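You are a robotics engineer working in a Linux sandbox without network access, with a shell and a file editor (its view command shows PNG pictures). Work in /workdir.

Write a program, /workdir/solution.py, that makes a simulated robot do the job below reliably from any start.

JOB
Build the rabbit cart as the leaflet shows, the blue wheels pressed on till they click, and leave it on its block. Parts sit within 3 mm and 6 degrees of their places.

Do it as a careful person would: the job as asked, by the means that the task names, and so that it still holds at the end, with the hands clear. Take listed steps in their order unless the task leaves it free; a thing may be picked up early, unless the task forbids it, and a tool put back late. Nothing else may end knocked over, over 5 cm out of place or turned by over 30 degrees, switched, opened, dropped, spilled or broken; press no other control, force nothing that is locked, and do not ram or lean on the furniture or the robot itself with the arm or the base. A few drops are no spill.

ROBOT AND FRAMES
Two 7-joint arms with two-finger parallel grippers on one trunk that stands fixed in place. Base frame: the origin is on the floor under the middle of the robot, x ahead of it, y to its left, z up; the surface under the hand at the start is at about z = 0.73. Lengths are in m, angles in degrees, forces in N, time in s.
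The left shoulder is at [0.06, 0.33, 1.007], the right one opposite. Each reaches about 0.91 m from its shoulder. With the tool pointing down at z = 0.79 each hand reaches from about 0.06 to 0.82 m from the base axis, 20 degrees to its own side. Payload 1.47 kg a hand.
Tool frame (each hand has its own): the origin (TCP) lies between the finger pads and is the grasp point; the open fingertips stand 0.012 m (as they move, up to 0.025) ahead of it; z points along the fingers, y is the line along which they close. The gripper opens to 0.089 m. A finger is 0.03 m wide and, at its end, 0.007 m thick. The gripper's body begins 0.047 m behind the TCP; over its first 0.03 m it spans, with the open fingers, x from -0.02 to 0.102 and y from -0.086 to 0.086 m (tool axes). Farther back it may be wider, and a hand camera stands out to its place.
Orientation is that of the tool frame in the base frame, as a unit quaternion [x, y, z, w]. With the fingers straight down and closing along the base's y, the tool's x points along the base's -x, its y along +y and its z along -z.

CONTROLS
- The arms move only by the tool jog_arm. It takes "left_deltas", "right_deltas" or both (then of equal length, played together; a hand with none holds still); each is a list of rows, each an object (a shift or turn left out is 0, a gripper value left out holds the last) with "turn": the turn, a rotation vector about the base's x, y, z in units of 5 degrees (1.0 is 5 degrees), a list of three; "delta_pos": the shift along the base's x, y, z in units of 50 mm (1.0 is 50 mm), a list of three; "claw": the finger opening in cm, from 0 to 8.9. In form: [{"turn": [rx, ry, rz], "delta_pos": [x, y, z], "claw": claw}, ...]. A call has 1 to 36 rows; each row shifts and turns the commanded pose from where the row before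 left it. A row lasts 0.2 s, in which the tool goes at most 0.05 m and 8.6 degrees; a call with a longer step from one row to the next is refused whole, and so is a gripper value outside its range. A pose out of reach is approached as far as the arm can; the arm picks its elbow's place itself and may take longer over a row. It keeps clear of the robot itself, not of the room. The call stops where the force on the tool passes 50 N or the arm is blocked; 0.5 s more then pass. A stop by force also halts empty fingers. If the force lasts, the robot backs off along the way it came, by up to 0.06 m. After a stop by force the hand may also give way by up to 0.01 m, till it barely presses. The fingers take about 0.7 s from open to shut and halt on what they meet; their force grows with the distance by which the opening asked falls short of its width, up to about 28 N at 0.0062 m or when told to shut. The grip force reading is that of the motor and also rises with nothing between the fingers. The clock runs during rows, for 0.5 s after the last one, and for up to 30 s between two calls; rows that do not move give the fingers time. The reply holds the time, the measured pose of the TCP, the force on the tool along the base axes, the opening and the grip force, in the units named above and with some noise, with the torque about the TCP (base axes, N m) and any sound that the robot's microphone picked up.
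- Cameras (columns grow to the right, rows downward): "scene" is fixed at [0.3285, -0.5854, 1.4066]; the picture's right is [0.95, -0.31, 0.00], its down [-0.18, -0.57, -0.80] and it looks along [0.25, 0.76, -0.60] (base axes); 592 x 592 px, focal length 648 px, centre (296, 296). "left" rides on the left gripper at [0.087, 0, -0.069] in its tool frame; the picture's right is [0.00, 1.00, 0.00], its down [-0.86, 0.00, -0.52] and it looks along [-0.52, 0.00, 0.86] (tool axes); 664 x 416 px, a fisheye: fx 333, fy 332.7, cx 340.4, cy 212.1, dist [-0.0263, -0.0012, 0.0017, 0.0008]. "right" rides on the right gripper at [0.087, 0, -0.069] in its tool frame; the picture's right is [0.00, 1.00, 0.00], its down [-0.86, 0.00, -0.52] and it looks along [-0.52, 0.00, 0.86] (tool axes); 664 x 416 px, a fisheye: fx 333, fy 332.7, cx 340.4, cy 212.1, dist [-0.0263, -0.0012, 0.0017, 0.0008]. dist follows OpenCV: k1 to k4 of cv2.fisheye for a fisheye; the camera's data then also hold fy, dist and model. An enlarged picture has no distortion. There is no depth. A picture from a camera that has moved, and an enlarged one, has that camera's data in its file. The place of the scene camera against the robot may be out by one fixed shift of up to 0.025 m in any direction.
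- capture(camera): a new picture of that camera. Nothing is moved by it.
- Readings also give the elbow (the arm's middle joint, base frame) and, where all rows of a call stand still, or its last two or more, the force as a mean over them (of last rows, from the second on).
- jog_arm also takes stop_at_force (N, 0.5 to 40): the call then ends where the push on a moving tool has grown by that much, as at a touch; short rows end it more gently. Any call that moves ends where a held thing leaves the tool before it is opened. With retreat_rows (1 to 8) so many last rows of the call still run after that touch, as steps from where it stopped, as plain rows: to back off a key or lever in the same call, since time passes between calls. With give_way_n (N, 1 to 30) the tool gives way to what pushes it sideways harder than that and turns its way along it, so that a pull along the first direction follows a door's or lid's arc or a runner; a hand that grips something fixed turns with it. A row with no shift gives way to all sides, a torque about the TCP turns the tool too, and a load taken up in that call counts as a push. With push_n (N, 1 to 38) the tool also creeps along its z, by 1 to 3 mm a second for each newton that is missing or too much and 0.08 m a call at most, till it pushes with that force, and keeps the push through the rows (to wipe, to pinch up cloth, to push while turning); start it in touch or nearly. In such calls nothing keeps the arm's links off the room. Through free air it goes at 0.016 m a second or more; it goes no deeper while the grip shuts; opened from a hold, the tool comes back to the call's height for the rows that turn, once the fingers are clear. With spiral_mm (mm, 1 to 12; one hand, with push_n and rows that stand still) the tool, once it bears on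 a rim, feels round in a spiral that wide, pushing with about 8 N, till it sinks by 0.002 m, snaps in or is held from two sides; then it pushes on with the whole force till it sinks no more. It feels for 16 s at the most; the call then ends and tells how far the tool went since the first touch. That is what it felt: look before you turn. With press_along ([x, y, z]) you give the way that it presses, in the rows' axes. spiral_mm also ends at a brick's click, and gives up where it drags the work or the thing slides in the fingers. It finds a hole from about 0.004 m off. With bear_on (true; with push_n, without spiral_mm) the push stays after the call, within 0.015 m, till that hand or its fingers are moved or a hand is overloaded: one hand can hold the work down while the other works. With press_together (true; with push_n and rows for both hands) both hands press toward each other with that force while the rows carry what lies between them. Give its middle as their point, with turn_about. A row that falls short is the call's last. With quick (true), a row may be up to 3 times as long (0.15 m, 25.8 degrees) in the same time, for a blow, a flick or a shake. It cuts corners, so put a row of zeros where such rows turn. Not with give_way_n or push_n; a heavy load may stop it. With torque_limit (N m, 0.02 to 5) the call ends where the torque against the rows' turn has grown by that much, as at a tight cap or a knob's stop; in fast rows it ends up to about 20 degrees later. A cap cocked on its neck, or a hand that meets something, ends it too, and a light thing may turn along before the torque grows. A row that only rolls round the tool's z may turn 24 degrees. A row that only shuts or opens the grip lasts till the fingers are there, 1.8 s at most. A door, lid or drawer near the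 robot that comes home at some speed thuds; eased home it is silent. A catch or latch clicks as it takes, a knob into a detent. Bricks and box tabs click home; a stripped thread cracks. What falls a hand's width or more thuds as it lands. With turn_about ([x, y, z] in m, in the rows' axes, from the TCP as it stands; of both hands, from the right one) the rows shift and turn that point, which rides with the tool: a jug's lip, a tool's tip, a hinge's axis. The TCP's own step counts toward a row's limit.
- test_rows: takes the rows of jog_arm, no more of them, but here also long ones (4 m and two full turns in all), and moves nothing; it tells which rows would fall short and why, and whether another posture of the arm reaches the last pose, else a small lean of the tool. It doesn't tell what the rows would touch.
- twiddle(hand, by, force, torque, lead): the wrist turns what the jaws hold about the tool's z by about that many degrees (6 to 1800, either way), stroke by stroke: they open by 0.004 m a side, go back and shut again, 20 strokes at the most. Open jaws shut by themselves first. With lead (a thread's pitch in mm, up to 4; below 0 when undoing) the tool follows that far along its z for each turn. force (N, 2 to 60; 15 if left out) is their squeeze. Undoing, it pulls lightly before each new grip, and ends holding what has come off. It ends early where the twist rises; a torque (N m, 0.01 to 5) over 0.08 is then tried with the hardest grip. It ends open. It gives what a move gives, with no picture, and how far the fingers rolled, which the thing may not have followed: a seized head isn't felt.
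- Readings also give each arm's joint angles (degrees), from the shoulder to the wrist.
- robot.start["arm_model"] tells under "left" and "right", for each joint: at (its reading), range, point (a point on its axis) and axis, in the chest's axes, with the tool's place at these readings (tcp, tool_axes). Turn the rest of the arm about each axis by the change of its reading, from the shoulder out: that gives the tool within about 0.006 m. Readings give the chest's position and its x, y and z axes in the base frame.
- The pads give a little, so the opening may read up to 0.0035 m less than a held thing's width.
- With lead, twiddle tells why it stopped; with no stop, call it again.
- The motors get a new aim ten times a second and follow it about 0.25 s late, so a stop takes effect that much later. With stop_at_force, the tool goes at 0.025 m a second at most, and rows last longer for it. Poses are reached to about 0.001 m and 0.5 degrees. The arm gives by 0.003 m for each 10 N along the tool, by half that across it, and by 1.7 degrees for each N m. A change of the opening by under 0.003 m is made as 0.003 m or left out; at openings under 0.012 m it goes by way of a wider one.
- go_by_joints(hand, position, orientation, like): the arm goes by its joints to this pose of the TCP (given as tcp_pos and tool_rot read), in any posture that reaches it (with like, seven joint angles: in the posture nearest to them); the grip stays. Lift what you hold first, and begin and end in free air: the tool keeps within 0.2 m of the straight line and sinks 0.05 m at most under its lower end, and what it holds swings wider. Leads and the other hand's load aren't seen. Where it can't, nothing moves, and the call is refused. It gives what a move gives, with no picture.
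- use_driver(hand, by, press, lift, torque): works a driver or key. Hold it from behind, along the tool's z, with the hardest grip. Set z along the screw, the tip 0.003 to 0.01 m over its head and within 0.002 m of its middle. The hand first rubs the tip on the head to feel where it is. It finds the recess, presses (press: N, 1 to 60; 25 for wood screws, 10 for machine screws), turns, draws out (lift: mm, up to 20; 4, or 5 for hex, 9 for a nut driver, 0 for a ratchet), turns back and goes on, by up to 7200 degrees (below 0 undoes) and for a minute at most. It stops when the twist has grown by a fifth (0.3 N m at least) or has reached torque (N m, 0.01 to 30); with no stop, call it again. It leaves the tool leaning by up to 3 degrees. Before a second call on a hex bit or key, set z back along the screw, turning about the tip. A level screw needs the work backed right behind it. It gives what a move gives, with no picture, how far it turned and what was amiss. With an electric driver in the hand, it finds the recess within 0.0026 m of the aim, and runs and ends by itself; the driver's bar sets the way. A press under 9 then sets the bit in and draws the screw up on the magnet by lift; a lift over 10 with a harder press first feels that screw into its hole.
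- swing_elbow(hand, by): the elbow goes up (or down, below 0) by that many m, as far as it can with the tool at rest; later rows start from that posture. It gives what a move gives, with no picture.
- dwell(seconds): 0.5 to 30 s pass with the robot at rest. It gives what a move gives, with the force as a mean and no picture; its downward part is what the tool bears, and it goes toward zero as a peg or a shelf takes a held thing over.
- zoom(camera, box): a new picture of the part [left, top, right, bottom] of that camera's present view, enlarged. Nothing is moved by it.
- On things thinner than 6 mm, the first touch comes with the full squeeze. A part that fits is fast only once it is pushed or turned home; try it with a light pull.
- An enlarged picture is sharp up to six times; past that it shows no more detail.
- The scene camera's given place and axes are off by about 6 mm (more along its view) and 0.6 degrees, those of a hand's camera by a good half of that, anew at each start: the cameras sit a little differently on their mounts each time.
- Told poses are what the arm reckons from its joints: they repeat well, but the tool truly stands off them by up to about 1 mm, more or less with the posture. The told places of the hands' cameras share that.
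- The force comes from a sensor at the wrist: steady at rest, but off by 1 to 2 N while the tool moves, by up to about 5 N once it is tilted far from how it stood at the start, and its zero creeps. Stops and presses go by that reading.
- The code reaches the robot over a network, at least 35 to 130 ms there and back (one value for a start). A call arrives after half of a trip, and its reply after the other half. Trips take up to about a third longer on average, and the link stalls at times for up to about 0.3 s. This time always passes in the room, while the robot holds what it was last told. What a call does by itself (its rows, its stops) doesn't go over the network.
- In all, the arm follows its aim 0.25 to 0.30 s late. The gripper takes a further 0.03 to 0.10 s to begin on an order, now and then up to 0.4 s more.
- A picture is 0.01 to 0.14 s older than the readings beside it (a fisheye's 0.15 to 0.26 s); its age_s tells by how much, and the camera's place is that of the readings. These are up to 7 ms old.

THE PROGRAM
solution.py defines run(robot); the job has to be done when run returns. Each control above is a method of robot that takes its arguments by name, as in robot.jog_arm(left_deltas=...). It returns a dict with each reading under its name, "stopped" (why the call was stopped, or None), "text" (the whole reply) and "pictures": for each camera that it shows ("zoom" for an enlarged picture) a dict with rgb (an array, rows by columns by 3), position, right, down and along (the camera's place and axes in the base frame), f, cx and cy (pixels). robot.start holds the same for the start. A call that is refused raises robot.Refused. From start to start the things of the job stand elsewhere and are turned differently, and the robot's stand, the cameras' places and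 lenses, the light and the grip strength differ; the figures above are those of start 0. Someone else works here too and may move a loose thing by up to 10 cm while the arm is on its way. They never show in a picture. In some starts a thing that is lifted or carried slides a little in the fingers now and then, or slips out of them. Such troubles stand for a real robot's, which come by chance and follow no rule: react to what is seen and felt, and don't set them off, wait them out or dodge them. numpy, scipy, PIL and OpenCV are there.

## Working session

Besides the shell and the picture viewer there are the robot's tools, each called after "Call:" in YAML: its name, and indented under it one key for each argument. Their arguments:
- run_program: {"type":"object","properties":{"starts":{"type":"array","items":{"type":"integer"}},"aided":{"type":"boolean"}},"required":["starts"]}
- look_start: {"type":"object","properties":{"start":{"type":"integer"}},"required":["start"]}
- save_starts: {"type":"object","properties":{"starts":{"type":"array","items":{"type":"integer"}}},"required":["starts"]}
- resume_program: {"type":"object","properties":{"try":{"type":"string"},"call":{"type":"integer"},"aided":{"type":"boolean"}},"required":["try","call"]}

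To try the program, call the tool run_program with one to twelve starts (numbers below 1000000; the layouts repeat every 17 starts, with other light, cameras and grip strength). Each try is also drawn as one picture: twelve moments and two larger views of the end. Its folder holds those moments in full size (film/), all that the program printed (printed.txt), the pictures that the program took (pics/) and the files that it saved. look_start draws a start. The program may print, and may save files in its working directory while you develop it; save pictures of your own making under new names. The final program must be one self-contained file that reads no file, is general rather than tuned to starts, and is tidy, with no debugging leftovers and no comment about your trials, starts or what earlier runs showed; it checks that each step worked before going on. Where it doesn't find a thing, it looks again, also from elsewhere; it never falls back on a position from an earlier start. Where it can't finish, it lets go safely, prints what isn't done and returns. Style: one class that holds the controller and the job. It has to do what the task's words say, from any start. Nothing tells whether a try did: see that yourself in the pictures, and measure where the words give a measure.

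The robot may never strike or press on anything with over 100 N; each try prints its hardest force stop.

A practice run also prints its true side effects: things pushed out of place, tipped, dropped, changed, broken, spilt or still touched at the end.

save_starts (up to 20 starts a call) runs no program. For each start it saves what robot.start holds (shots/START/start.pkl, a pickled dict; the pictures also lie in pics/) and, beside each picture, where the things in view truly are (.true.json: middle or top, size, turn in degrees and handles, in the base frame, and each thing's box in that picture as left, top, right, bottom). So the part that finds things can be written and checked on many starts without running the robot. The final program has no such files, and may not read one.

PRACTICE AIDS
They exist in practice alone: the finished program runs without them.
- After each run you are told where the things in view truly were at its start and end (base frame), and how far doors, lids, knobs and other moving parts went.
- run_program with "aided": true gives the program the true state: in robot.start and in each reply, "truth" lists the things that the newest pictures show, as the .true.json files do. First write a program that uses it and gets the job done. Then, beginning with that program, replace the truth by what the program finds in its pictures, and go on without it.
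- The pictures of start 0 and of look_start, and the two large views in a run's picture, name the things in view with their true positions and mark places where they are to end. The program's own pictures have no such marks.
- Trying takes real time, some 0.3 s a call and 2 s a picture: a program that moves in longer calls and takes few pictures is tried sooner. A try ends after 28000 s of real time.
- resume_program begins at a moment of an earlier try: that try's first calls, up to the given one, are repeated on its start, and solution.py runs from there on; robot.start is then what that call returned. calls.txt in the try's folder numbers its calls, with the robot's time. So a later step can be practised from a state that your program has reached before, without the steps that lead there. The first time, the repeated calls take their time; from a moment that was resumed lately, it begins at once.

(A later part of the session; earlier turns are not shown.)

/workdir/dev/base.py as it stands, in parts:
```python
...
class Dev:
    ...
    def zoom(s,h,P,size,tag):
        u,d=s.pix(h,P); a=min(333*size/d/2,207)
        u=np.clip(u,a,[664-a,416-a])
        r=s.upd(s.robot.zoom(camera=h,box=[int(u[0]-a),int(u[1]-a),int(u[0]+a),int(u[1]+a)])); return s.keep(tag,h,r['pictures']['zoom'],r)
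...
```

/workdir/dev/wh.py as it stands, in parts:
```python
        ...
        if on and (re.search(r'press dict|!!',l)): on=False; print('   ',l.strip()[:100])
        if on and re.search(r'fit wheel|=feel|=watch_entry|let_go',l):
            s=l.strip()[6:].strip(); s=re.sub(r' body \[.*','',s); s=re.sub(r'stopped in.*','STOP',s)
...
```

```bash
cd /workdir && for r in runs/023_*; do echo $r; awk '/fit_part the rabbit/{f=1} /fit_part the first carrot/{f=0} f' $r/log.txt | grep -E "=feel|=line_up|=watch_entry|!!" | awk '{printf "%s ", $2; if ($2=="=watch_entry") printf "(%s %s) ", $4, $6} END{print ""}' | sed 's/=watch_entry //g; s/=line_up/L/g; s/=feel/f/g' | cut -c1-600; done
```

```text
runs/023_start11
f f (49.99, 1.44,) f (24.38, 0.43,) f (23.41, 0.44,) L f (20.51, 0.5,) (23.37, 0.77,) f (24.57, 0.43,) L f (20.52, 0.43,) (23.39, 0.38,) f (24.48, 0.38,) f (23.89, 0.84,) f (23.94, 0.39,) L f (20.61, 0.53,) (23.8, 0.33,) f (23.88, 0.85,) L f (17.54, 0.93,) (24.28, 1.03,) f (24.27, 0.53,) L f (20.46, 0.72,) (24.22, 1.08,) f (23.86, 0.47,) L f (17.08, 0.98,) f (15.22, 1.38,) f (15.19, 0.93,) L f (14.28, 1.14,) (16.01, 1.22,) f (13.52, 0.91,) f L f (13.64, 0.92,) !! !! f 
runs/023_start12

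runs/023_start13
f f (49.68, 0.36,) f (23.55, 0.64,) f (23.74, 0.05,) L f (15.64, 0.25,) L f (-0.0, 0.2,) 
runs/023_start14
f f (49.56, 0.91,) f (23.99, 0.17,) L f (19.9, 0.71,) (24.22, 0.66,) f (24.01, 0.55,) L f (14.51, 0.33,) f (15.01, 0.4,) L f (0.14, 0.27,) 
runs/023_start15
f f (51.01, 0.28,) f (24.09, 0.18,) L f (20.44, 0.32,) (23.24, 0.6,) f (24.24, 0.34,) L f (20.34, 0.58,) (23.57, 0.34,) f (24.23, 0.48,) L f (19.81, 0.44,) (24.33, 0.13,) f (24.07, 0.93,) L f (17.29, 0.85,) f L f (17.25, 0.6,) (20.21, 0.67,) f (14.86, 0.21,) L f (-0.02, 0.09,) 
runs/023_start16
f f !! !! !! !! !! !! f f (36.89, 0.76,) f (16.93, 0.16,) L f (13.0, 0.83,) (18.19, 0.93,) f (18.18, 0.98,) L f (14.16, 0.61,) (17.78, 0.84,) f (18.32, 0.71,) L f (13.07, 0.78,) (18.51, 0.44,) f (18.63, 1.45,) L f (13.8, 1.78,) (17.54, 1.76,) f (18.14, 1.06,) L f (12.97, 1.3,) (18.85, 0.17,) f (18.22, 1.91,) L f (13.88, 1.58,) (18.05, 1.93,) f (18.01, 1.85,) L f (11.84, 2.43,) !! !! f f f (38.87, 3.48,) f (17.66, 0.28,) L f (13.56, 1.0,) (17.83, 0.93,) f (18.3, 0.75,) L f (13.77, 0.18,) (18.4, 1.1,) f (17.68, 0.56,) L f (11.77, 1.28,) (17.83, 1.05,) f (18.45, 1.57,) L f (13.09, 1.89,) (18.36, 
runs/023_start19
f f (50.35, 0.7,) f (24.35, 0.41,) L f (20.34, 0.25,) (23.39, 0.88,) f (24.0, 0.16,) L f (15.12, 0.18,) f (14.89, 0.41,) f (15.75, 0.24,) L f (0.09, 0.25,) 
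runs/023_start27
f f (50.27, 0.29,) f (23.54, 0.34,) L f (15.95, 0.15,) L f (0.09, 0.12,) 
runs/023_start4
f f (48.85, 0.59,) f (24.62, 0.29,) L f (16.55, 0.46,) f (15.23, 0.7,) f (14.99, 0.22,) L f (12.84, 0.99,) (16.8, 0.51,) L f (11.16, 0.15,) (15.76, 0.23,) L f (0.84, 0.36,) 
runs/023_start5
f f (47.74, 1.3,) f (24.81, 0.24,) L f (14.76, 0.66,) f (14.9, 0.69,) f (14.81, 0.24,) L f (0.21, 0.33,) 
runs/023_start7
f f (50.5, 0.89,) f (23.93, 0.6,) f (23.86, 0.48,) L f (16.29, 0.28,) L f (16.32, 0.21,) (20.08, 0.52,) f (14.9, 0.16,) L f (0.07, 0.31,) 
runs/023_start9
f f (49.11, 0.4,) f (23.52, 0.6,) f (24.75, 0.1,) L f (14.61, 0.24,) L f (0.15, 0.05,) 
```

```bash
cd /workdir && awk '/fit_part the rabbit/{f=1} /fit_part the first carrot/{f=0} f' runs/023_start11/log.txt | grep -vE "look#|fit (body|rabbit)" | cut -c1-210 | head -120
```

```text
 314.1 fit_part the rabbit
 317.2  =travel left [ 15.4 160.3 110. ](h-90 l-60,-0) e [-0.3 -0.5  0.3] [-0.1 -0.   0. ] F [-0.2 -0.5  0.4]  0.0s
 317.2  choose the rabbit
 317.2   =plan rabbit plan rabbit (5, -1, 200) cost 0.0 pad [-17.7   0.   57.5] tool [-108.  -194.8   60. ] (h-0 l-0,-20) -> (h0 l0,-20) 0.1s
 317.2  pick plan rabbit (5, -1, 200) cost 0.0 pad [-17.7   0.   57.5] tool [-108.  -194.8   60. ] (h-0 l-0,-20) -> (h0 l0,-20)
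 319.1   =claw right 24 24.0 0.0s
 327.8    =feel True e [0.  0.4 0.2] [ 0.  -0.  -0.1] F [ 0.2  0.2 -0.4]  0.0s
 327.8   =travel right [-108.  -194.8  105. ](h-0 l-0,-20) e [0.  0.4 0.2] [ 0.  -0.  -0.1] F [ 0.2  0.2 -0.4]  0.1s
 332.6   =feel True e [-0.2 -1.3  0. ] [0.4 0.1 0.3] F [ 0.2  0.1 -0.4]  0.0s
 335.0   =settle e [-0.2  0.2 -0.2] [0.4 0.1 0.3] F [ 0.2  0.2 -0.4]  0.0s
 336.5   =claw right 0 5.3 0.0s
 336.5  insert the rabbit ('left', 'right')
 336.5   lift
 341.4   =travel right [ 12.5  -0.  160.1](h1 l1,-21) e [-0.4 -0.2 -0.6] [-0.2 -0.2 -0.1] F [ 0.1  0.3 -0.5]  0.1s
 341.4   =watch_entry {'gap': 49.99, 'miss': 1.44, 'angle': 1.29} grip [-17.5   0.2  57.5] [ 19.9   0.2 -53.7] body [45.7  0.5 -0.1] z[-0.   0.  57.3] x[57.3  0.5  0. ] 1.0s
 345.0    =feel True e [0.3 0.2 0.3] [-0.1 -0.1  0.1] F [ 0.1  0.2 -0.5]  0.0s
 345.0    =settle e [0.3 0.2 0.3] [-0.1 -0.1  0.1] F [ 0.1  0.2 -0.5]  0.0s
 345.0    =watch_entry {'gap': 24.38, 'miss': 0.43, 'angle': 0.28} grip [-17.8   0.2  57.4] [ 19.8   0.2 -53.8] body [45.9  0.3 -0.3] z[-0.2  0.  57.3] x[57.3  0.7  0.2] 1.4s
 347.8    =feel True e [ 0.3 -0.4 -0.7] [ 0.3  0.6 -0.2] F [ 0.2  0.2 -0.4]  0.0s
 347.8    =settle e [ 0.3 -0.4 -0.7] [ 0.3  0.6 -0.2] F [ 0.2  0.2 -0.4]  0.0s
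 347.8    =watch_entry {'gap': 23.41, 'miss': 0.44, 'angle': 0.45} grip [-18.    0.3  57.1] [ 19.7   0.1 -53.8] body [45.8  0.3 -0.2] z[-0.1  0.  57.3] x[57.3  0.6  0.1] 0.9s
 347.8   =line_up 24 {'gap': 23.41, 'miss': 0.44, 'angle': 0.45} 2.3s
 350.1    stopped: stopped in row 3 (right hand): the force on the tool changed by as much as was asked; the 
 350.1   =feel False e [-0.1  0.5  5.6] [ 0.   0.  -0.1] F [0.1 0.3 0.5] STOP 0.0s
 350.1   =watch_entry {'gap': 20.51, 'miss': 0.5, 'angle': 0.64} grip [-17.9   0.3  57.2] [ 19.7   0.3 -53.8] body [45.9  0.2 -0.4] z[-0.1  0.1 57.3] x[57.3  0.6  0.1] 1.3s
 352.8   =watch_entry {'gap': 23.37, 'miss': 0.77, 'angle': 0.49} grip [-17.9   0.6  57.6] [ 19.6   0.  -53.8] body [46.   0.3 -0.3] z[-0.1  0.1 57.3] x[57.3  0.6  0.1] 1.6s
 355.7    =feel True e [0.7 0.5 0.4] [-0.3 -0.3  0.3] F [ 0.2  0.3 -0.5]  0.0s
 356.9    =settle e [-0.4  0.2  0.6] [-0.3 -0.3  0.3] F [ 0.3  0.4 -0.6]  0.0s
 356.9    =watch_entry {'gap': 24.57, 'miss': 0.43, 'angle': 0.24} grip [-17.8   0.4  57.4] [ 19.7   0.2 -53.8] body [45.9  0.4 -0.3] z[-0.1  0.  57.3] x[57.3  0.6  0.1] 1.7s
 356.9   =line_up 24 {'gap': 24.57, 'miss': 0.43, 'angle': 0.24} 1.7s
 360.1    stopped: stopped in row 4 (right hand): the force on the tool changed by as much as was asked; the 
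 360.1   =feel False e [0.3 0.  5.2] [0. 0. 0.] F [-0.1  0.3  0.8] STOP 0.0s
 360.1   =watch_entry {'gap': 20.52, 'miss': 0.43, 'angle': 0.38} grip [-18.1   0.5  57.2] [ 19.7   0.  -53.8] body [46.   0.2 -0.4] z[-0.1  0.1 57.3] x[57.3  0.6  0.1] 1.8s
 363.3   =watch_entry {'gap': 23.39, 'miss': 0.38, 'angle': 0.32} grip [-17.8   0.5  57.3] [ 19.7   0.1 -53.8] body [46.   0.3 -0.2] z[-0.1  0.1 57.3] x[57.3  0.6  0.1] 1.7s
 366.3    =feel True e [-0.4 -0.3  0.4] [-0.2 -0.2  0.2] F [ 0.1  0.3 -0.4]  0.0s
 367.5    =settle e [-0.4 -0.4  0.4] [ 0.3 -0.1  0.1] F [ 0.1  0.2 -0.6]  0.0s
 367.5    =watch_entry {'gap': 24.48, 'miss': 0.38, 'angle': 0.59} grip [-18.    0.2  57.1] [ 19.8   0.4 -53.8] body [46.   0.3 -0.3] z[-0.1  0.  57.3] x[57.3  0.6  0.1] 1.4s
 370.3    =feel True e [ 0.7 -0.1  0.3] [ 0.5  0.  -0.3] F [ 0.   0.5 -0.6]  0.0s
 371.7    =settle e [ 0.5  0.2 -0. ] [-0.3  0.6 -0.2] F [-0.1  0.2 -0.7]  0.0s
 371.7    =watch_entry {'gap': 23.89, 'miss': 0.84, 'angle': 0.72} grip [-17.9   0.2  57.3] [ 19.6   0.2 -53.8] body [45.9  0.4 -0.2] z[-0.1  0.  57.3] x[57.3  0.6  0.1] 1.6s
 374.7    =feel True e [ 0.2 -0.2 -0.2] [ 0.1 -0.1  0.3] F [ 0.   0.3 -0.5]  0.0s
 374.7    =settle e [ 0.2 -0.2 -0.2] [ 0.1 -0.1  0.3] F [ 0.   0.3 -0.5]  0.0s
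 374.7    =watch_entry {'gap': 23.94, 'miss': 0.39, 'angle': 0.29} grip [-17.8   0.3  57.4] [ 19.6   0.1 -53.8] body [46.   0.3 -0.3] z[-0.1  0.  57.3] x[57.3  0.6  0.1] 1.8s
 374.7   =line_up 24 {'gap': 23.94, 'miss': 0.39, 'angle': 0.29} 4.9s
 377.9    stopped: stopped in row 3 (right hand): the force on the tool changed by as much as was asked; the 
 377.9   =feel False e [-0.2  0.6  5.6] [-0.  0. -0.] F [-1.8 -0.4  3.3] STOP 0.0s
 377.9   =watch_entry {'gap': 20.61, 'miss': 0.53, 'angle': 0.38} grip [-18.    0.2  57.5] [ 19.8   0.4 -53.8] body [46.   0.2 -0.4] z[-0.   0.1 57.3] x[57.3  0.5  0. ] 1.8s
 381.1   =watch_entry {'gap': 23.8, 'miss': 0.33, 'angle': 0.4} grip [-17.8   0.5  57.5] [ 19.6   0.1 -53.8] body [46.   0.4 -0.2] z[-0.1  0.  57.3] x[57.3  0.6  0.1] 1.8s
 384.3    =feel True e [ 0.2 -0.1 -0.4] [ 0.1 -0.2 -0.1] F [ 0.1  0.2 -0.6]  0.0s
 384.3    =settle e [ 0.2 -0.1 -0.4] [ 0.1 -0.2 -0.1] F [ 0.1  0.2 -0.6]  0.0s
 384.3    =watch_entry {'gap': 23.88, 'miss': 0.85, 'angle': 0.46} grip [-18.    0.4  57.1] [ 19.9   0.2 -53.7] body [46.1  0.4 -0.2] z[-0.2 -0.  57.3] x[57.3  0.6  0.2] 1.8s
 384.3   =line_up 24 {'gap': 23.88, 'miss': 0.85, 'angle': 0.46} 1.8s
 387.6    stopped: stopped in row 4 (right hand): the force on the tool changed by as much as was asked; the 
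 387.6   =feel False e [-0.3  0.2  2.6] [-0.   0.1 -0. ] F [-0.2 -0.1 -0.2] STOP 0.0s
 387.6   =watch_entry {'gap': 17.54, 'miss': 0.93, 'angle': 0.9} grip [-18.    0.1  57.2] [ 19.8   0.4 -53.8] body [46.2  0.3 -0.3] z[-0.1  0.  57.3] x[57.3  0.6  0.1] 1.8s
 391.0   =watch_entry {'gap': 24.28, 'miss': 1.03, 'angle': 0.97} grip [-17.8   0.2  56.9] [ 19.9   0.4 -53.7] body [46.2  0.4 -0.2] z[-0.2 -0.  57.3] x[57.3  0.7  0.2] 1.8s
 394.2    =feel True e [0.3 0.  0.4] [-0.2  0.2 -0.2] F [ 0.1  0.2 -0.6]  0.0s
 402.8    =settle e [ 0.4 -0.2  0.5] [ 0.4  0.3 -0.2] F [-0.2  0.2 -0.4]  0.0s
 402.8    =watch_entry {'gap': 24.27, 'miss': 0.53, 'angle': 0.38} grip [-17.9   0.5  57.1] [ 19.7   0.2 -53.8] body [46.2  0.3 -0.3] z[-0.1  0.  57.3] x[57.3  0.6  0.1] 1.9s
 402.8   =line_up 24 {'gap': 24.27, 'miss': 0.53, 'angle': 0.38} 1.9s
 406.0    stopped: stopped in row 3 (right hand): the force on the tool changed by as much as was asked; the 
 406.0   =feel False e [-0.2  0.2  5.6] [0. 0. 0.] F [0.3 0.3 0.4] STOP 0.0s
 406.0   =watch_entry {'gap': 20.46, 'miss': 0.72, 'angle': 0.6} grip [-17.9   0.5  57.4] [ 19.7   0.  -53.8] body [46.2  0.2 -0.4] z[-0.1  0.  57.3] x[57.3  0.6  0.1] 2.0s
 409.4   =watch_entry {'gap': 24.22, 'miss': 1.08, 'angle': 0.5} grip [-18.1   0.2  57.3] [ 19.8   0.4 -53.8] body [46.3  0.3 -0.3] z[-0.1  0.  57.3] x[57.3  0.6  0.1] 1.6s
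 412.3    =feel True e [ 0.1 -0.7 -0.1] [-0.  -0.3 -0.1] F [-0.1  0.  -0.4]  0.0s
 414.8    =settle e [ 0.2  0.1 -0.1] [-0.2  0.1 -0.1] F [-0.1  0.1 -0.4]  0.0s
 414.8    =watch_entry {'gap': 23.86, 'miss': 0.47, 'angle': 0.47} grip [-18.1   0.3  57.4] [ 19.9   0.2 -53.7] body [46.2  0.4 -0.2] z[-0.1  0.  57.3] x[57.3  0.6  0.1] 1.9s
 414.8   =line_up 24 {'gap': 23.86, 'miss': 0.47, 'angle': 0.47} 1.9s
 418.3    stopped: stopped in row 4 (right hand): the force on the tool changed by as much as was asked; the 
 418.3   =feel False e [ 0.2 -0.2  1.9] [0.1 0.1 0. ] F [ 0.   0.4 -0.5] STOP 0.0s
 418.3   =watch_entry {'gap': 17.08, 'miss': 0.98, 'angle': 0.45} grip [-18.    0.1  57.1] [ 19.8   0.5 -53.8] body [46.4 -0.1 -0.3] z[-0.1  0.1 57.3] x[57.3  0.9  0.1] 1.9s
 421.5    =feel True e [-0.   0.2  0.4] [0.1 0.1 0.2] F [ 0.2  0.3 -0.5]  0.0s
 422.7    =settle e [-0.1  0.5  0.4] [-0.3 -0.   0.1] F [ 0.1  1.9 -0.8]  0.0s
 422.7    =watch_entry {'gap': 15.22, 'miss': 1.38, 'angle': 0.37} grip [-18.1  -0.2  57.3] [ 19.9   0.9 -53.7] body [46.4 -0.2 -0.4] z[-0.1  0.1 57.3] x[57.3  1.   0.1] 2.0s
 426.1    =feel True e [-0.1  0.4  0.3] [ 0.3  0.2 -0.4] F [ 0.1  2.9 -0.7]  0.0s
 429.8    =settle e [-0.4  0.7  0.5] [-0.8 -0.1 -0.3] F [-0.2  4.6 -1.2]  0.0s
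 429.8    =watch_entry {'gap': 15.19, 'miss': 0.93, 'angle': 1.17} grip [-18.2  -0.4  57.4] [ 19.9   1.  -53.7] body [46.4  0.1 -0. ] z[-0.1 -0.4 57.3] x[57.3  1.1  0.1] 1.7s
 429.8   =line_up 15 {'gap': 15.19, 'miss': 0.93, 'angle': 1.17} 3.8s
 432.6    stopped: stopped in row 2 (right hand): the force on the tool changed by as much as was asked; the 
 432.6   =feel False e [-0.  -0.3 14.3] [ 0.2  0.1 -0.1] F [ 0.   3.  -1.5] STOP 0.0s
 432.6   =watch_entry {'gap': 14.28, 'miss': 1.14, 'angle': 0.98} grip [-18.   -0.4  57.1] [ 19.8   1.2 -53.7] body [46.5  0.2  0.1] z[-0.1 -0.6 57.3] x[57.3  1.   0.1] 1.4s
 435.4   =watch_entry {'gap': 16.01, 'miss': 1.22, 'angle': 2.22} grip [-17.9  -0.3  57.1] [ 19.8   1.  -53.7] body [46.5  0.3  0.4] z[ 0.  -1.2 57.3] x[57.3  0.9 -0. ] 1.4s
 438.4    =feel True e [0.1 0.8 1.9] [0.2 0.3 0.3] F [-1.7  4.4 -0.6]  0.0s
 446.9    =settle e [ 0.3  0.1 -0.2] [ 0.1 -0.1  0.4] F [0.4 8.6 2.1]  0.0s
 446.9    =watch_entry {'gap': 13.52, 'miss': 0.91, 'angle': 2.0} grip [-18.   -0.2  57. ] [ 19.8   1.1 -53.7] body [47.2  1.4  1.9] z[-0.2 -3.3 57.2] x[57.3  0.8  0.3] 1.4s
 449.6     stopped: stopped in row 3 (right hand): the force on the tool changed by as much as was asked; the 
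 449.6    =feel False e [-0.5  2.2 -0.8] [-0.6 -0.2  0.2] F [ 0.1  2.3 -0.6] STOP 0.0s
 449.6   =line_up 15 {'gap': 13.96, 'miss': 1.03, 'angle': 0.64} 1.4s
 450.7    stopped: stopped in row 2 (right hand): the force on the tool changed by as much as was asked; the 
 450.7   =feel False e [-0.3  0.  13.4] [ 0.2  0.  -0.1] F [-0.1  2.1 -0.9] STOP 0.0s
 450.7   =watch_entry {'gap': 13.64, 'miss': 0.92, 'angle': 0.61} grip [-18.1  -0.4  57.3] [ 19.8   0.8 -53.8] body [47.1  1.1  1.4] z[-0.1 -2.5 57.2] x[57.3  0.7  0.1] 1.7s
 453.8   !! insert the rabbit does not go in
 453.8  !! fit_part the rabbit does not go in
 453.8 make_safe
 453.8  put_aside
 453.8   let_go
 455.0    =claw right 14.3 13.899999999999999 0.0s
 457.0  park left
 459.7   =travel left [-50. 330. 180.](h-90 l-50,-0) e [-0.4  0.2  0.3] [ 0.1 -0.   0.2] F [-0.2 -0.1  0.4]  0.0s
 461.8   =claw left 14 13.899999999999999 0.0s
 461.8  park right
 470.1    =feel True e [ 0.2  0.9 -0.4] [-0.2 -0.1 -0. ] F [ 0.   0.4 -0.1]  0.0s
 470.1   =travel right [ -50. -330.  180.](h90 l50,-0) e [ 0.2  0.9 -0.4] [-0.2 -0.1 -0. ] F [ 0.   0.4 -0.1]  0.1s
 475.0  park left
 477.8   =travel left [-50. 330. 180.](h-90 l-50,-0) e [-0.1 -0.1  0.4] [-0.   0.1 -0.1] F [-0.3 -0.3  0.5]  0.0s
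 482.4  park right
 485.1   =travel right [ -50. -330.  180.](h90 l50,-0) e [-0.  -0.6 -0.3] [0.  0.3 0.1] F [-0.2  0.3 -0.5]  0.0s
 485.9  fit axle agree 0.92/114 d [1.4 0.5 0.4] [ 0.1 -0.  -0.6]
 485.9  fit axle agree 1.00/111 d [ 1.4 -0.2  0.2] [ 0.1  0.  -0.4]
 485.9  fit wheel agree 0.99/125 d [1.7 0.2 0.4] [0.2 0.  0.4]
 485.9  fit wheel agree 1.00/119 d [ 1.3 -0.3  0.1] [ 0.2  0.1 -0. ]
 485.9  fit carrot agree 0.85/68 d [-0.  -0.1 -0. ] [-0.1  0.   0. ]
 485.9  fit carrot agree 0.78/60 d [-0.1  0.1 -0. ] [ 0.1  0.  -0. ]
 485.9  search rabbit  None 6.3s
 508.4  park left
 511.6   =travel left [-50. 330. 180.](h-90 l-50,-0) e [-0.3 -0.2  0.5] [-0.1 -0.2  0.2] F [ 0.3 -0.1  0.7]  0.0s
 526.5  park right
 529.6   =travel right [ -50. -330.  180.](h90 l50,-0) e [-0.7  0.3  0.5] [-0.1  0.   0.1] F [-0.2  0.6 -0.4]  0.0s
 530.6  search rabbit  rabbit [16.7 -0.2 50. ] z[ 0.1 -0.  57.3] x[57.3  1.1 -0.1] 13.7s
 530.6 =survey 
```

```bash
cd /workdir && ls runs/023_start11 && cat dev/st.py | head -30; grep -n "" runs/023_start11/calls.txt | sed -n '1,3p;300,312p' | cut -c1-220; cat dev/sv.py; cat dev/off.py
```

```text
calls.txt
film
film.png
log.txt
pics
printed.txt
solution.py
views.pkl
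"""search success over seeds on logged survey views"""
exec(open('/workdir/dev/sv.py').read().split("if __name__")[0])
import itertools
_rng=np.random.default_rng
def seeded(k): np.random.default_rng=lambda s=None:_rng(k)
T,F=layout(); FX=[thing('board',np.eye(4)),thing('leaflet',np.eye(4))]
def trial(V,kinds,seeds):
    for kind in kinds:
        known=FX+[t for t in T if list(MARKS).index(t.kind)<list(MARKS).index(kind)]; out=[]
        for k in seeds:
            seeded(k); t0=time.time(); p=search(kind,V,known)
            out.append('None' if p is None else '%.1f/%.0f'%min((np.linalg.norm(p[:3,3]-t.pose[:3,3])*1000,angle_between(p[:3,2],t.pose[:3,2])) for t in T if t.kind==kind))
        print(kind,*out,'%.1fs'%(time.time()-t0),flush=True)
if __name__=='__main__':
    for run in ('021_start8','021_start2'):
        D=views(run); V=[mkview(D[n]) for n in (0,1,4,5)]
        trial(V,['body'],range(6))
    ims=[]
    for v in V: ims.append(np.dstack([(evidence(v,FX)[COLOURS.index(c)]*120+128) for c in ('card','green','grey')]).astype(np.uint8))
    mosaic(ims+[v.raw for v in V],4,size=440)
1:1 2.6 s go_by_joints
2:2 4.2 s jog_arm
3:3 6.8 s go_by_joints
300:300 402.8 s zoom
301:301 403.3 s zoom
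302:302 406.0 s jog_arm
303:303 406.1 s zoom
304:304 406.6 s zoom
305:305 409.4 s jog_arm
306:306 409.5 s zoom
307:307 409.8 s zoom
308:308 412.3 s jog_arm
309:309 413.6 s jog_arm
310:310 414.8 s jog_arm
311:311 414.9 s zoom
312:312 415.3 s zoom
"""sv.py run n n n ... : draws logged views with the known things' outlines"""
exec(open('/workdir/dev/vt.py').read())
import glob
def views(run):
    return pickle.load(open(glob.glob(f'/workdir/runs/{run}*/views.pkl')[0],'rb'))
def mkview(d):
    rgb=cv2.imdecode(d['jpg'],1); v=make_view(dict(rgb=rgb,f=d['f'],cx=d['middle'][0]+.5,cy=d['middle'][1]+.5),d['camera'],d['cast']); v.raw=rgb
    v.hands=[Record(pieces=hand_pieces(round(w)),pose=p) for w,p in d['hands']]; v.things=[thing(k,p) for k,p in d['things']]; return v
if __name__=='__main__':
    D=views(sys.argv[1]); ims=[]
    for n in sys.argv[2:]:
        raw=n.endswith('r'); n=int(n.rstrip('r')); v=mkview(D[n])
        after=[thing(k,p) for k,p in D[min(n+1,len(D)-1) if n>=0 else n]['things']]
        im=v.raw.copy() if raw else draw(v,[t for t in v.things if t.kind in MARKS],v.things)
        cv2.putText(im,str(n),(5,25),0,.8,(255,255,0),2); ims.append(im)
    mosaic(ims,min(3,len(ims)) if len(ims)<7 else 4,size=None if len(ims)<3 else 560 if len(ims)<7 else 440)
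exec(open('/workdir/dev/vt.py').read())
def hl(p):
    l, h = heading_of(p, 0); return '(h%.0f l%.0f,%.0f)' % (h, *np.degrees(l[:2]))
def show(a): return 'None' if a is None else 'plan %s %s cost %.1f' % (a.part.kind, a.grasp.key, a.cost) + ' pad %s tool %s %s -> %s' % (inverse(a.grasp.pose)[:3, 3] * 1000, a.tool[:3, 3] * 1000, hl(a.tool), hl(frame(a.axes)))
def mock(B=(.66,.05)):
    st=pickle.load(open('/workdir/shots/0/start.pkl','rb'))
    b=CartBuilder(Record(start=st)); T,F=layout()
    for t in T:
        if t.kind in('axle','wheel'): t.pose[2,3]=.0255
    b.parts=T; b.fixtures+=F[1:]; b.body=T[0]; b.block=T[0].pose.copy()
    b.to_board={h:frame(origin=-np.array([B[0]-.045,B[1],.75])) for h in HANDS}
    b.nreach=0
    def reaches(hand,pose): b.nreach+=1; return True
    b.reaches=reaches
    return b
def plan_for(b,place,part):
    goal, style = before(b.seat(place), place, place.stages[-1]), tool_axes(*place.style)
    t0=time.time(); b.nreach=0; p=b.plan(place.hand,part,goal,style); print(place.name,part.pose[:3,3]*1000,show(p),'%.1fs'%(time.time()-t0),b.nreach,flush=True); return p
if __name__=='__main__':
    b=mock()
    for place in PLACES[1:]:
        loose=[p for p in b.of_kind(place.kind) if not any(b.occupant(q) is p for q in PLACES[:PLACES.index(place)] if q.kind==place.kind)]
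        ps=[x for x in (plan_for(b,place,p) for p in loose) if x]
        if not ps: break
        p=min(ps,key=lambda p:p.cost); p.part.pose=b.body.pose@place.pose
```

```bash
cd /workdir && grep -nE " 34[4-9]\.[0-9] s| 35[0-1]\.[0-9] s| 31[2-7]\.[0-9] s" runs/023_start11/calls.txt | cut -d: -f2; cat dev/base.py | head -80; python - <<'E'
import json,glob
print(open(glob.glob('shots/11/pics/*scene*.true.json')[0]).read()[:900])
E
```

```text
224 312.5 s jog_arm
225 314.1 s jog_arm
226 314.2 s zoom
227 314.8 s zoom
228 317.2 s jog_arm
229 317.4 s test_rows
230 317.5 s test_rows
244 345.0 s jog_arm
245 345.1 s zoom
246 345.5 s zoom
247 347.8 s jog_arm
248 347.9 s zoom
249 348.2 s zoom
250 350.1 s jog_arm
251 350.2 s zoom
252 350.6 s zoom
import pickle
import numpy as np
from scipy.spatial.transform import Rotation as Rot

def rot(axis, deg):
    return Rot.from_rotvec(np.radians(deg)*np.asarray(axis, float)).as_matrix()
X,Y,Z=np.eye(3)
def tool(az, tilt=0., pitch=0.):
    """tool x at azimuth az, leaning by tilt so that the camera comes on top; then pitch about base y"""
    x=np.array([np.cos(np.radians(az)),np.sin(np.radians(az)),0.]); z=-Z; y=np.cross(z,x)
    R=np.stack([x,y,z],1)
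    return rot(Y,-pitch)@R@rot(Y,tilt)

class Dev:
    def __init__(s, robot):
        s.robot=robot; s.r=robot.start; s.log=[]
    def pose(s,h):
        return np.array(s.r[h+'_tcp_pos']), Rot.from_quat(s.r[h+'_tool_rot']).as_matrix()
    def upd(s,r):
        s.r={**s.r, **r}; return r
    def rows(s,h,p,R,step=0.04,turn=7.,claw=None,n=None):
        p0,R0=s.pose(h)
        p=p0 if p is None else np.asarray(p,float); R=R0 if R is None else R
        d=p-p0; w=np.degrees(Rot.from_matrix(R@R0.T).as_rotvec())
        n=n or max(1,int(np.ceil(max(np.linalg.norm(d)/step,np.linalg.norm(w)/turn))))
        rows=[{'delta_pos':list(d/n/0.05),'turn':list(w/n/5)} for _ in range(n)]
        if claw is not None: rows[0]['claw']=claw*100
        return rows
    def move(s,h,p=None,R=None,step=0.04,turn=7.,claw=None,n=None,quiet=False,**kw):
        rows=s.rows(h,p,R,step,turn,claw,n)
        for i in range(0,len(rows),36):
            r=s.upd(s.robot.jog_arm(**{h+'_deltas':rows[i:i+36]},**kw))
            if r['stopped']: break
        if not quiet: s.say(h,p,R)
        return r
    def say(s,h,p=None,R=None):
        q,Q=s.pose(h); r=s.r
        print(h,'t',r['clock'],'p',q,'err',None if p is None else np.round((q-p)*1000,1),None if R is None else np.round(np.degrees(Rot.from_matrix(Q@R.T).as_rotvec()),2),'F',r[h+'_force'],'T',r[h+'_wrist_torque'],'w',r[h+'_width'],r[h+'_gripper_force'],'J',r[h+'_joint angles'],'STOP',r['stopped'])
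    def claw(s,h,w):
        r=s.upd(s.robot.jog_arm(**{h+'_deltas':[{'claw':w*100}]})); s.say(h); return r
    def joints(s,h,p,R,like=None):
        kw={} if like is None else {'like':like}
        r=s.upd(s.robot.go_by_joints(hand=h,position=list(p),orientation=list(Rot.from_matrix(R).as_quat()),**kw)); s.say(h,p,R); return r
    def keep(s,tag,cam,pic,r):
        s.log.append(dict(tag=tag,cam=cam,pic=pic,read={k:v for k,v in s.r.items() if k not in('pictures','arm_model')}))
        from PIL import Image
        Image.fromarray(pic['rgb']).save('v_%s.png'%tag)
        return pic
    def cap(s,cam,tag):
        r=s.upd(s.robot.capture(camera=cam)); return s.keep(tag,cam,r['pictures'][cam],r)
    def pix(s,h,P):
        p,R=s.pose(h)
        c=p+R@np.array([.087,0,-.069]); C=R@np.array([[0,1,0],[-.856,0,-.517],[-.517,0,.856]]).T
        v=C.T@(np.asarray(P)-c); rr=np.hypot(v[0],v[1]); th=np.arctan2(rr,v[2]); td=th*(1-.0263*th**2)
        return np.array([340.4+333*td*v[0]/rr,212.1+333*td*v[1]/rr]), np.linalg.norm(v)
    def zoom(s,h,P,size,tag):
        u,d=s.pix(h,P); a=min(333*size/d/2,207)
        u=np.clip(u,a,[664-a,416-a])
        r=s.upd(s.robot.zoom(camera=h,box=[int(u[0]-a),int(u[1]-a),int(u[0]+a),int(u[1]+a)])); return s.keep(tag,h,r['pictures']['zoom'],r)
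    def szoom(s,P,size,tag):
        c=s.robot.start['pictures']['scene']; v=np.asarray(P)-c['position']; d=v@c['along']
        u=np.array([c['cx']+c['f']*(v@c['right'])/d,c['cy']+c['f']*(v@c['down'])/d]); a=c['f']*size/d/2
        u=np.clip(u,a,592-a)
        r=s.upd(s.robot.zoom(camera='scene',box=[int(u[0]-a),int(u[1]-a),int(u[0]+a),int(u[1]+a)])); return s.keep(tag,'scene',r['pictures']['zoom'],r)
    def save(s):
        pickle.dump(s.log,open('log.pkl','wb'))

class Dev2(Dev):
    """keeps the commanded pose"""
    def __init__(s,robot):
        super().__init__(robot); s.cmd={h:s.pose(h) for h in('left','right')}
        np.set_printoptions(precision=4,suppress=True,linewidth=250)
    def mk(s,h,p,R,step,turn,n=None):
        p0,R0=s.cmd[h]; p=p0 if p is None else np.asarray(p,float); R=R0 if R is None else R
        d=p-p0; w=np.degrees(Rot.from_matrix(R@R0.T).as_rotvec())
        n=n or max(1,int(np.ceil(max(np.linalg.norm(d)/step,np.linalg.norm(w)/turn))))
        s.cmd[h]=(p,R)
        return [{'delta_pos':list(d/n/0.05),'turn':list(w/n/5)} for _ in range(n)]
    def go(s,h,p=None,R=None,step=.04,turn=7.,claw=None,still=2,tag='',**kw):
        rows=s.mk(h,p,R,step,turn)+[{}]*still
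{"time_s": 0.0, "things": [{"name": "red wheel axle", "centre": [0.41, 0.155, 0.775], "size": [0.051, 0.051, 0.1], "yaw": 90.0, "tilt": 90, "foot_top_z": [0.75, 0.801], "box": [284, 410, 323, 474]}, {"name": "wooden carrot", "centre": [0.5, -0.29, 0.787], "size": [0.018, 0.018, 0.074], "yaw": -90.0, "tilt": 0, "foot_top_z": [0.75, 0.824], "box": [284, 258, 293, 284]}, {"name": "red wheel axle", "centre": [0.41, 0.01, 0.775], "size": [0.051, 0.051, 0.1], "yaw": 90.0, "tilt": 90, "foot_top_z": [0.75, 0.801], "box": [298, 352, 331, 401]}, {"name": "wooden carrot", "centre": [0.575, -0.29, 0.787], "size": [0.018, 0.018, 0.074], "yaw": -90.0, "tilt": 0, "foot_top_z": [0.75, 0.824], "box": [249, 256, 258, 281]}, {"name": "rabbit driver", "centre": [0.411, -0.245, 0.796], "size": [0.005, 0.064, 0.093], "yaw": -90.0, "tilt": 0, "foot_top_z": [0.75, 0.843], "box": [313, 263, 345, 299]}, {"name": 
```

```bash
cd /workdir && cat > dev/r1.py <<'E'
import numpy as np
np.set_printoptions(precision=1, suppress=True, linewidth=200)
def run(robot):
    S = dict(robot.start); p0 = np.array(S['right_tcp_pos'])
    def jog(tag, rows, **k):
        r = robot.jog_arm(right_deltas=rows, **k); S.update(r)
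        if tag: print(tag, 't%.1f' % r['clock'], (np.array(r['right_tcp_pos']) - p0) * 1000, r['right_tool_rot'], 'F', r['right_force'], (r['stopped'] or '')[:200], r.get('heard', ''))
        return r
    def to(tag, d, **k):
        e = p0 + np.array(d) / 1000 - S['right_tcp_pos']; n = int(np.linalg.norm(e) / .004) + 1
        return jog(tag, [{'delta_pos': list(e / n / .05)}] * n + [{}, {}], **k)
    def truth():
        r = robot.zoom(camera='left', box=[200, 80, 480, 360])
        print('   ', *['%s %s yaw%s tilt%s |' % (t['name'], np.array(t['centre']) * 1000, t['yaw'], t['tilt']) for t in r['truth'] if 'rabbit' in t['name'] or 'body' in t['name']])
    truth()
    for dy in (0, -1, 2.5):
        to('', (0, dy, 0)); to('at', (0, dy, 0))
        to('touch', (0, dy, -8), stop_at_force=3)
        r = jog('spiral', [{}, {}], push_n=4, spiral_mm=3, press_along=[0, 0, -1]); print(r['text'][-330:] if dy == 0 else '')
        truth()
        e = (np.array(S['right_tcp_pos']) - p0) * 1000
        to('up', (e[0], e[1], 0)); truth()
E
cp dev/r1.py solution.py
```

```text
(no output)
```

Call:
resume_program:
  try: "023_start11"
  call: 247
  aided: true

```text
start 11: the program ran to its end; ended at 400 s after 22 calls; force stops 0; side effects: cart rabbit is still touched; picture: runs/024_start11/film.png
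truly, at the start (base frame, m): red wheel axle middle [0.41, 0.155, 0.775], turned 90.0 degrees; wooden carrot middle [0.5, -0.29, 0.787], turned -90.0 degrees; red wheel axle middle [0.41, 0.01, 0.775], turned 90.0 degrees; wooden carrot middle [0.575, -0.29, 0.787], turned -90.0 degrees; rabbit driver middle [0.411, -0.245, 0.796], turned -90.0 degrees; blue wheel middle [0.41, -0.111, 0.775], turned -64.0 degrees; blue wheel middle [0.41, -0.176, 0.775], turned -64.0 degrees; cart body middle [0.56, -0.05, 0.798], turned -90.0 degrees; cart board middle [0.515, -0.05, 0.757], turned -90.0 degrees
truly, at the end (base frame, m): red wheel axle middle [0.514, -0.049, 0.781], turned 91.0 degrees; wooden carrot middle [0.5, -0.29, 0.787], turned -90.0 degrees; red wheel axle middle [0.605, -0.049, 0.781], turned 91.0 degrees; wooden carrot middle [0.575, -0.29, 0.787], turned -90.0 degrees; rabbit driver middle [0.53, -0.051, 0.866], turned -91.0 degrees; blue wheel middle [0.605, -0.095, 0.78], turned 130.0 degrees; blue wheel middle [0.514, -0.095, 0.78], turned 137.0 degrees; cart body middle [0.559, -0.051, 0.799], turned -90.0 degrees; cart board middle [0.515, -0.05, 0.757], turned -90.0 degrees; cart leaflet middle [0.836, -0.047, 0.863], turned -102.0 degrees
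 -51. 869.] yaw-89.0 tilt0 | cart body [560. -50. 798.] yaw-89.0 tilt0 |
at t350.3 [0. 0. 0.] [0.985, 0.012, 0.172, -0.003] F [0.2, 0.1, -0.5]  
touch t351.6 [-0.1  0.  -2.9] [0.985, 0.011, 0.172, -0.003] F [-0.7, -0.3, 1.8] stopped in row 4 (right hand): the force on the tool changed by as much as was asked; the commanded pose now lies on the row's line, as far along as the tool got 
spiral t358.8 [ -0.4   2.  -23.2] [0.985, 0.011, 0.172, 0.007] F [0.6, 0.6, 0.2] stopped in row 2 (right hand): it sank and bears again, or is held from two sides; the commanded pose is now the measured one 
 the tool's z of: [180.0, -220.0]
the right tool went since the first touch: [-0.0002, 0.0019, -0.0197]
chest position: [0.0001, 0.0, 1.007]
chest axes: [[1.0, 0.0, 0.0], [0.0, 1.0, 0.0], [0.0, 0.0, 1.0]]
stopped in row 2 (right hand): it sank and bears again, or is held from two sides; the commanded pose is now the measured one
    rabbit driver [531. -49. 846.] yaw-89.0 tilt1 | cart body [560. -50. 798.] yaw-90.0 tilt0 |
up t361.1 [-0.5  1.6  0.2] [0.985, 0.011, 0.172, 0.007] F [0.2, 0.2, -0.5]  
    rabbit driver [531. -49. 869.] yaw-89.0 tilt1 | cart body [560. -50. 798.] yaw-89.0 tilt0 |
at t363.6 [-0.4 -1.2  0. ] [0.985, 0.011, 0.172, 0.007] F [0.1, 0.3, -0.7]  
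touch t364.9 [-0.3 -1.4 -3.1] [0.985, 0.011, 0.172, 0.007] F [-0.3, 0.3, 1.2] stopped in row 4 (right hand): the force on the tool changed by as much as was asked; the commanded pose now lies on the row's line, as far along as the tool got 
spiral t372.3 [ -0.2   2.2 -22.9] [0.984, 0.011, 0.18, 0.011] F [0.1, 0.4, 0.5] stopped in row 2 (right hand): it sank and bears again, or is held from two sides; the commanded pose is now the measured one 

    rabbit driver [531. -49. 846.] yaw-89.0 tilt2 | cart body [561. -50. 799.] yaw-89.0 tilt0 |
up t374.7 [-0.2  1.8 -0.8] [0.983, 0.011, 0.181, 0.01] F [0.0, 0.4, -0.7]  
    rabbit driver [531. -49. 869.] yaw-89.0 tilt2 | cart body [561. -50. 798.] yaw-89.0 tilt0 |
at t377.2 [-0.1  2.9  0.2] [0.983, 0.011, 0.181, 0.01] F [-0.1, 0.2, -0.7]  
touch t378.8 [ 0.2  2.2 -7.7] [0.983, 0.011, 0.181, 0.01] F [0.0, 0.0, -0.4]  
spiral t397.8 [ -1.5   0.9 -23.4] [0.984, 0.0, 0.177, 0.007] F [-0.5, 1.6, 3.9]  

    rabbit driver [530. -50. 846.] yaw-90.0 tilt1 | cart body [560. -50. 799.] yaw-90.0 tilt0 |
up t400.1 [-1.8  0.1 -2.9] [0.984, -0.004, 0.176, 0.006] F [-0.3, 2.6, -1.7]  
    rabbit driver [530. -51. 866.] yaw-91.0 tilt0 | cart body [559. -51. 799.] yaw-90.0 tilt1 |
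```

```bash
cd /workdir && awk '/fit_part the body/{f=1} f' runs/023_start16/log.txt | grep -vE "look#|fit (body|rabbit|axle|wheel|carrot)" | cut -c1-230 | head -24; grep -E " 4[0-9][0-9]\.[0-9] s jog" runs/023_start16/calls.txt | tr '\n' ';' | sed 's/ s jog_arm//g'
```

```text
 346.2  !! fit_part the body is not where it was expected
 346.2 make_safe
 346.2  put_aside
 346.2   set_down [  14.3 -139.6    0.9](h171 l-13,-174)
 354.9     !! travel the rabbit slipped out of the fingers
 354.9    !! set_down the rabbit slipped out of the fingers
 354.9   !! put_aside the rabbit slipped out of the fingers
 354.9  park left
 357.6   =travel left [-50. 330. 180.](h-90 l-50,-0) e [ 0.2 -0.4  0.3] [-0.1  0.1  0.2] F [-0.1 -0.7 -0.5]  0.0s
 359.7   =claw left 14 13.899999999999999 0.0s
 359.7  park right
 368.8    =feel True e [-0.3 -0.1 -0.9] [ 0.  -0.1 -0.3] F [0.8 0.3 1.3]  0.0s
 368.8   =travel right [ -50. -330.  180.](h90 l50,-0) e [-0.3 -0.1 -0.9] [ 0.  -0.1 -0.3] F [0.8 0.3 1.3]  0.0s
 371.2   =claw right 14 13.899999999999999 0.0s
 375.1  park left
 377.9   =travel left [-50. 330. 180.](h-90 l-50,-0) e [-0.7 -0.8 -0.7] [-0.2 -0.   0.3] F [-0.1 -0.6 -0.6]  0.0s
 387.0  park right
 389.8   =travel right [ -50. -330.  180.](h90 l50,-0) e [ 0.3 -0.5 -0.2] [-0.1 -0.1 -0. ] F [0.8 0.6 1. ]  0.0s
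 390.7  search body  None 5.8s
 390.7  search axle  None 4.2s
 390.7  search wheel  wheel [ 2.3 39.9 54. ] z[ 16.4  48.9 -25. ] x 4.2s
 390.7  search wheel  wheel [90.2 15.7 53.7] z[ 14.5  50.4 -23.1] x 4.1s
 390.7  search rabbit  rabbit [ -7.7 -76.6   4. ] z[-56.9   1.9   6.7] x[ 2.6 56.9  6. ] 5.5s
 431.1  park left
260 419.4;262 423.6;264 427.9;266 431.1;268 434.3;270 437.9;272 442.0;274 446.4;276 449.6;278 452.8;280 486.5;283 488.4;284 492.9;286 494.7;287 497.8;288 499.0;
```

```bash
cd /workdir && grep -n "insert the body" runs/023_start16/log.txt | head -3; awk '/insert the body/{f=1} f' runs/023_start16/log.txt | grep -vE "look#|fit (body|rabbit|axle|wheel|carrot)" | cut -c1-230 | head -14; grep -E " 5[0-9][0-9]\.[0-9] s jog" runs/023_start16/calls.txt | head -20| tr '\n' ';' | sed 's/ s jog_arm//g'
```

```text
382: 346.2   !! insert the body is not where it was expected
461: 500.5  insert the body on its block ('left', 'right')
604: 571.1   !! insert the body does not go in
 346.2   !! insert the body is not where it was expected
 346.2  !! fit_part the body is not where it was expected
 346.2 make_safe
 346.2  put_aside
 346.2   set_down [  14.3 -139.6    0.9](h171 l-13,-174)
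 354.9     !! travel the rabbit slipped out of the fingers
 354.9    !! set_down the rabbit slipped out of the fingers
 354.9   !! put_aside the rabbit slipped out of the fingers
 354.9  park left
 357.6   =travel left [-50. 330. 180.](h-90 l-50,-0) e [ 0.2 -0.4  0.3] [-0.1  0.1  0.2] F [-0.1 -0.7 -0.5]  0.0s
 359.7   =claw left 14 13.899999999999999 0.0s
 359.7  park right
 368.8    =feel True e [-0.3 -0.1 -0.9] [ 0.  -0.1 -0.3] F [0.8 0.3 1.3]  0.0s
 368.8   =travel right [ -50. -330.  180.](h90 l50,-0) e [-0.3 -0.1 -0.9] [ 0.  -0.1 -0.3] F [0.8 0.3 1.3]  0.0s
289 500.5;290 502.9;291 505.2;294 509.1;297 512.0;300 515.1;303 518.1;304 519.4;307 522.5;310 525.1;313 528.1;316 531.3;319 534.1;322 537.1;323 538.4;326 540.9;329 544.0;332 547.0;335 549.9;338 553.1;
```

View /workdir/runs/023_start16/film.png

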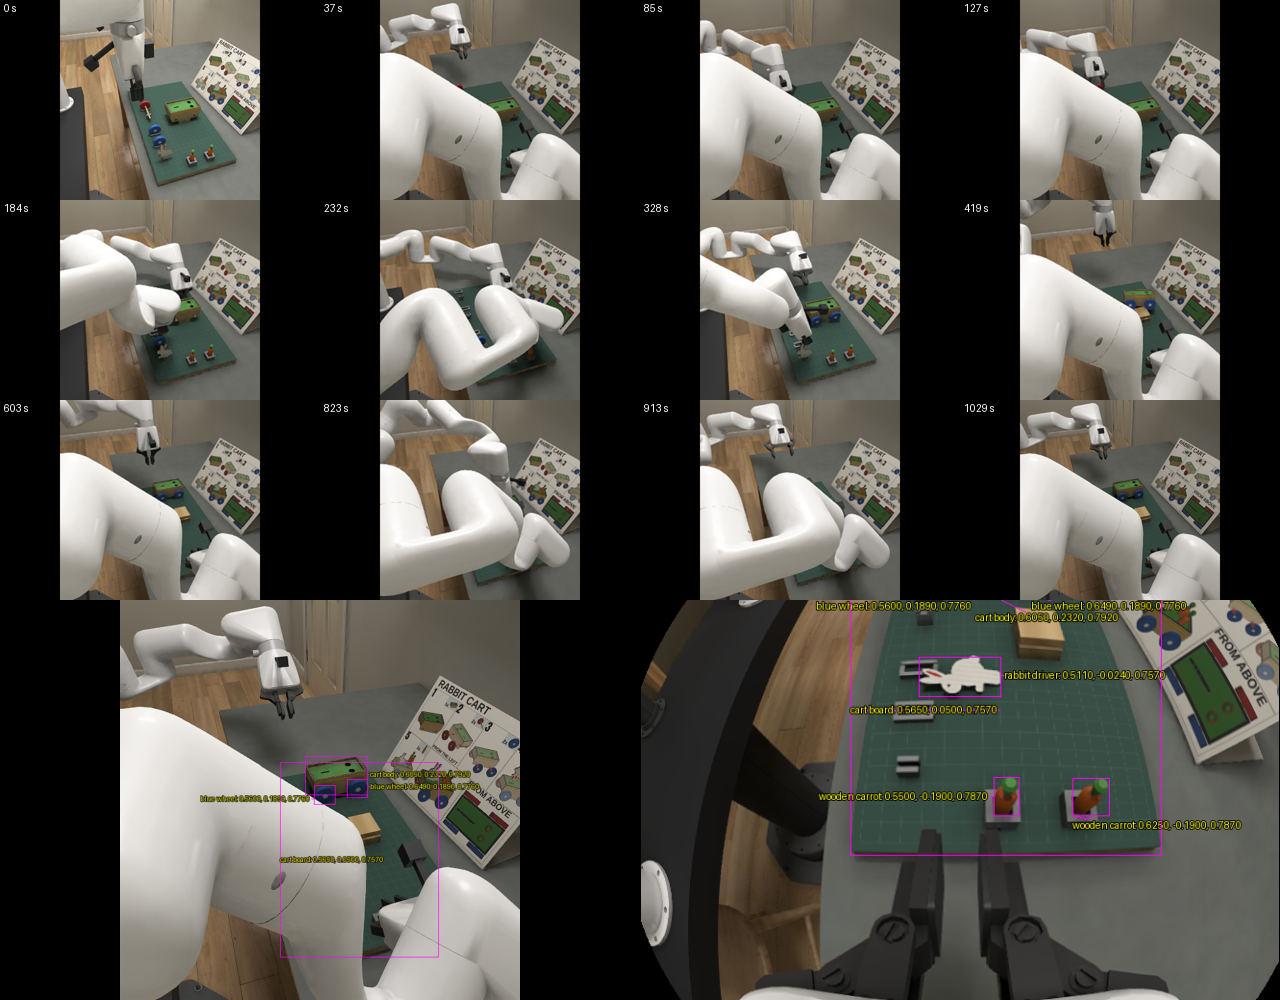

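```bash
cd /workdir && sed -n 461,490p runs/023_start16/log.txt | cut -c1-230; python - <<'E'
from PIL import Image
import glob
fs=sorted(glob.glob('runs/023_start16/film/*')); print(fs[-3:])
E
```

```text
 500.5  insert the body on its block ('left', 'right')
 500.5   lift
 505.2   =travel left [ 46.5   0.2 110.2](h-0 l0,-10) e [0.3 0.3 0.7] [ 0.  -0.5  0.1] F [-1.3  0.  -1.4]  0.0s
 505.2    look#63 left f380 located [ 0.3  0.7 -0.1]
 505.2    look#64 right f617 located [ 0.2 -0.   0. ]
 505.2    fit body agree 0.66/1352 d [-0.5 -1.  -1.7] [-0.8  0.2 -0.1]
 505.2    fit body agree 0.65/1356 d [-0.5 -1.1 -1.7] [-0.9  0.2 -0.1]
 505.2   =watch_entry {'gap': 36.89, 'miss': 0.76, 'angle': 0.83} grip [-14.3   1.2  72.6] [ 10.1  -0.9 -56.4] body [46.2  0.1 36.9] z[-0.3  0.8 57.3] x[57.3  0.   0.3] 1.6s
 509.1    =feel True e [ 0.1  0.2 -0.9] [-0.2  0.1 -0.1] F [-1.1 -0.1 -1.6]  0.0s
 509.1    =settle e [ 0.1  0.2 -0.9] [-0.2  0.1 -0.1] F [-1.1 -0.1 -1.6]  0.0s
 509.1     look#65 left f363 located [-0.3  0.  -0.4]
 509.1     look#66 right f644 located [ 0.1 -0.   0. ]
 509.1     fit body agree 0.65/1267 d [ 0.5 -0.2  0.2] [-0.2 -0.1  0.1]
 509.1     fit body agree 0.65/1266 d [ 0.5 -0.2  0.2] [-0.2 -0.1  0.1]
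 509.1    =watch_entry {'gap': 16.93, 'miss': 0.16, 'angle': 0.42} grip [-13.8   1.4  72.4] [ 10.   -1.1 -56.4] body [45.6 -0.1 16.9] z[ 0.1  0.4 57.3] x[57.3  0.  -0.1] 1.6s
 509.1   =line_up 18 {'gap': 16.93, 'miss': 0.16, 'angle': 0.42} 1.6s
 512.0    stopped: stopped in row 3 (left hand): the force on the tool changed by as much as was asked; the c
 512.0   =feel False e [ 0.3 -0.6  3.9] [-0.1  0.1 -0. ] F [-1.4 -0.8 -1.6] STOP 0.0s
 512.0    look#67 left f358 located [ 0.2  0.  -0. ]
 512.0    look#68 right f649 located [-0.  0. -0.]
 512.0    fit body agree 0.65/1222 d [-0.3 -0.1  0.1] [-0.1 -0.1 -0. ]
 512.0    fit body agree 0.65/1222 d [-0.3 -0.1  0.1] [-0.1 -0.1  0. ]
 512.0   =watch_entry {'gap': 13.0, 'miss': 0.83, 'angle': 0.61} grip [-14.    1.5  72.3] [  9.9  -1.2 -56.4] body [45.7 -0.9 13. ] z[ 0.1  0.6 57.3] x[57.3  0.  -0.1] 1.5s
 515.1    look#69 left f364 located [-0.   0.2  0.2]
 515.1    look#70 right f642 located [-0.1 -0.   0. ]
 515.1    fit body agree 0.64/1243 d [-0.1  0.1 -0.4] [ 0.   0.1 -0. ]
 515.1    fit body agree 0.64/1243 d [-0.1  0.1 -0.4] [ 0.   0.1 -0. ]
 515.1   =watch_entry {'gap': 18.19, 'miss': 0.93, 'angle': 0.48} grip [-14.2   1.4  72.6] [ 10.   -1.2 -56.4] body [46.3  0.2 18.2] z[ 0.   0.5 57.3] x[57.3  0.  -0. ] 1.5s
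 518.1    =feel True e [-0.4 -0.6  0.4] [-0.  -0.1  0.1] F [-1.4  0.2 -1.7]  0.0s
 519.4    =settle e [-0.3 -0.6 -0. ] [0.6 0.2 0.1] F [-1.2  0.1 -1.6]  0.0s
['runs/023_start16/film/09_823s.png', 'runs/023_start16/film/10_913s.png', 'runs/023_start16/film/11_1029s.png']
```

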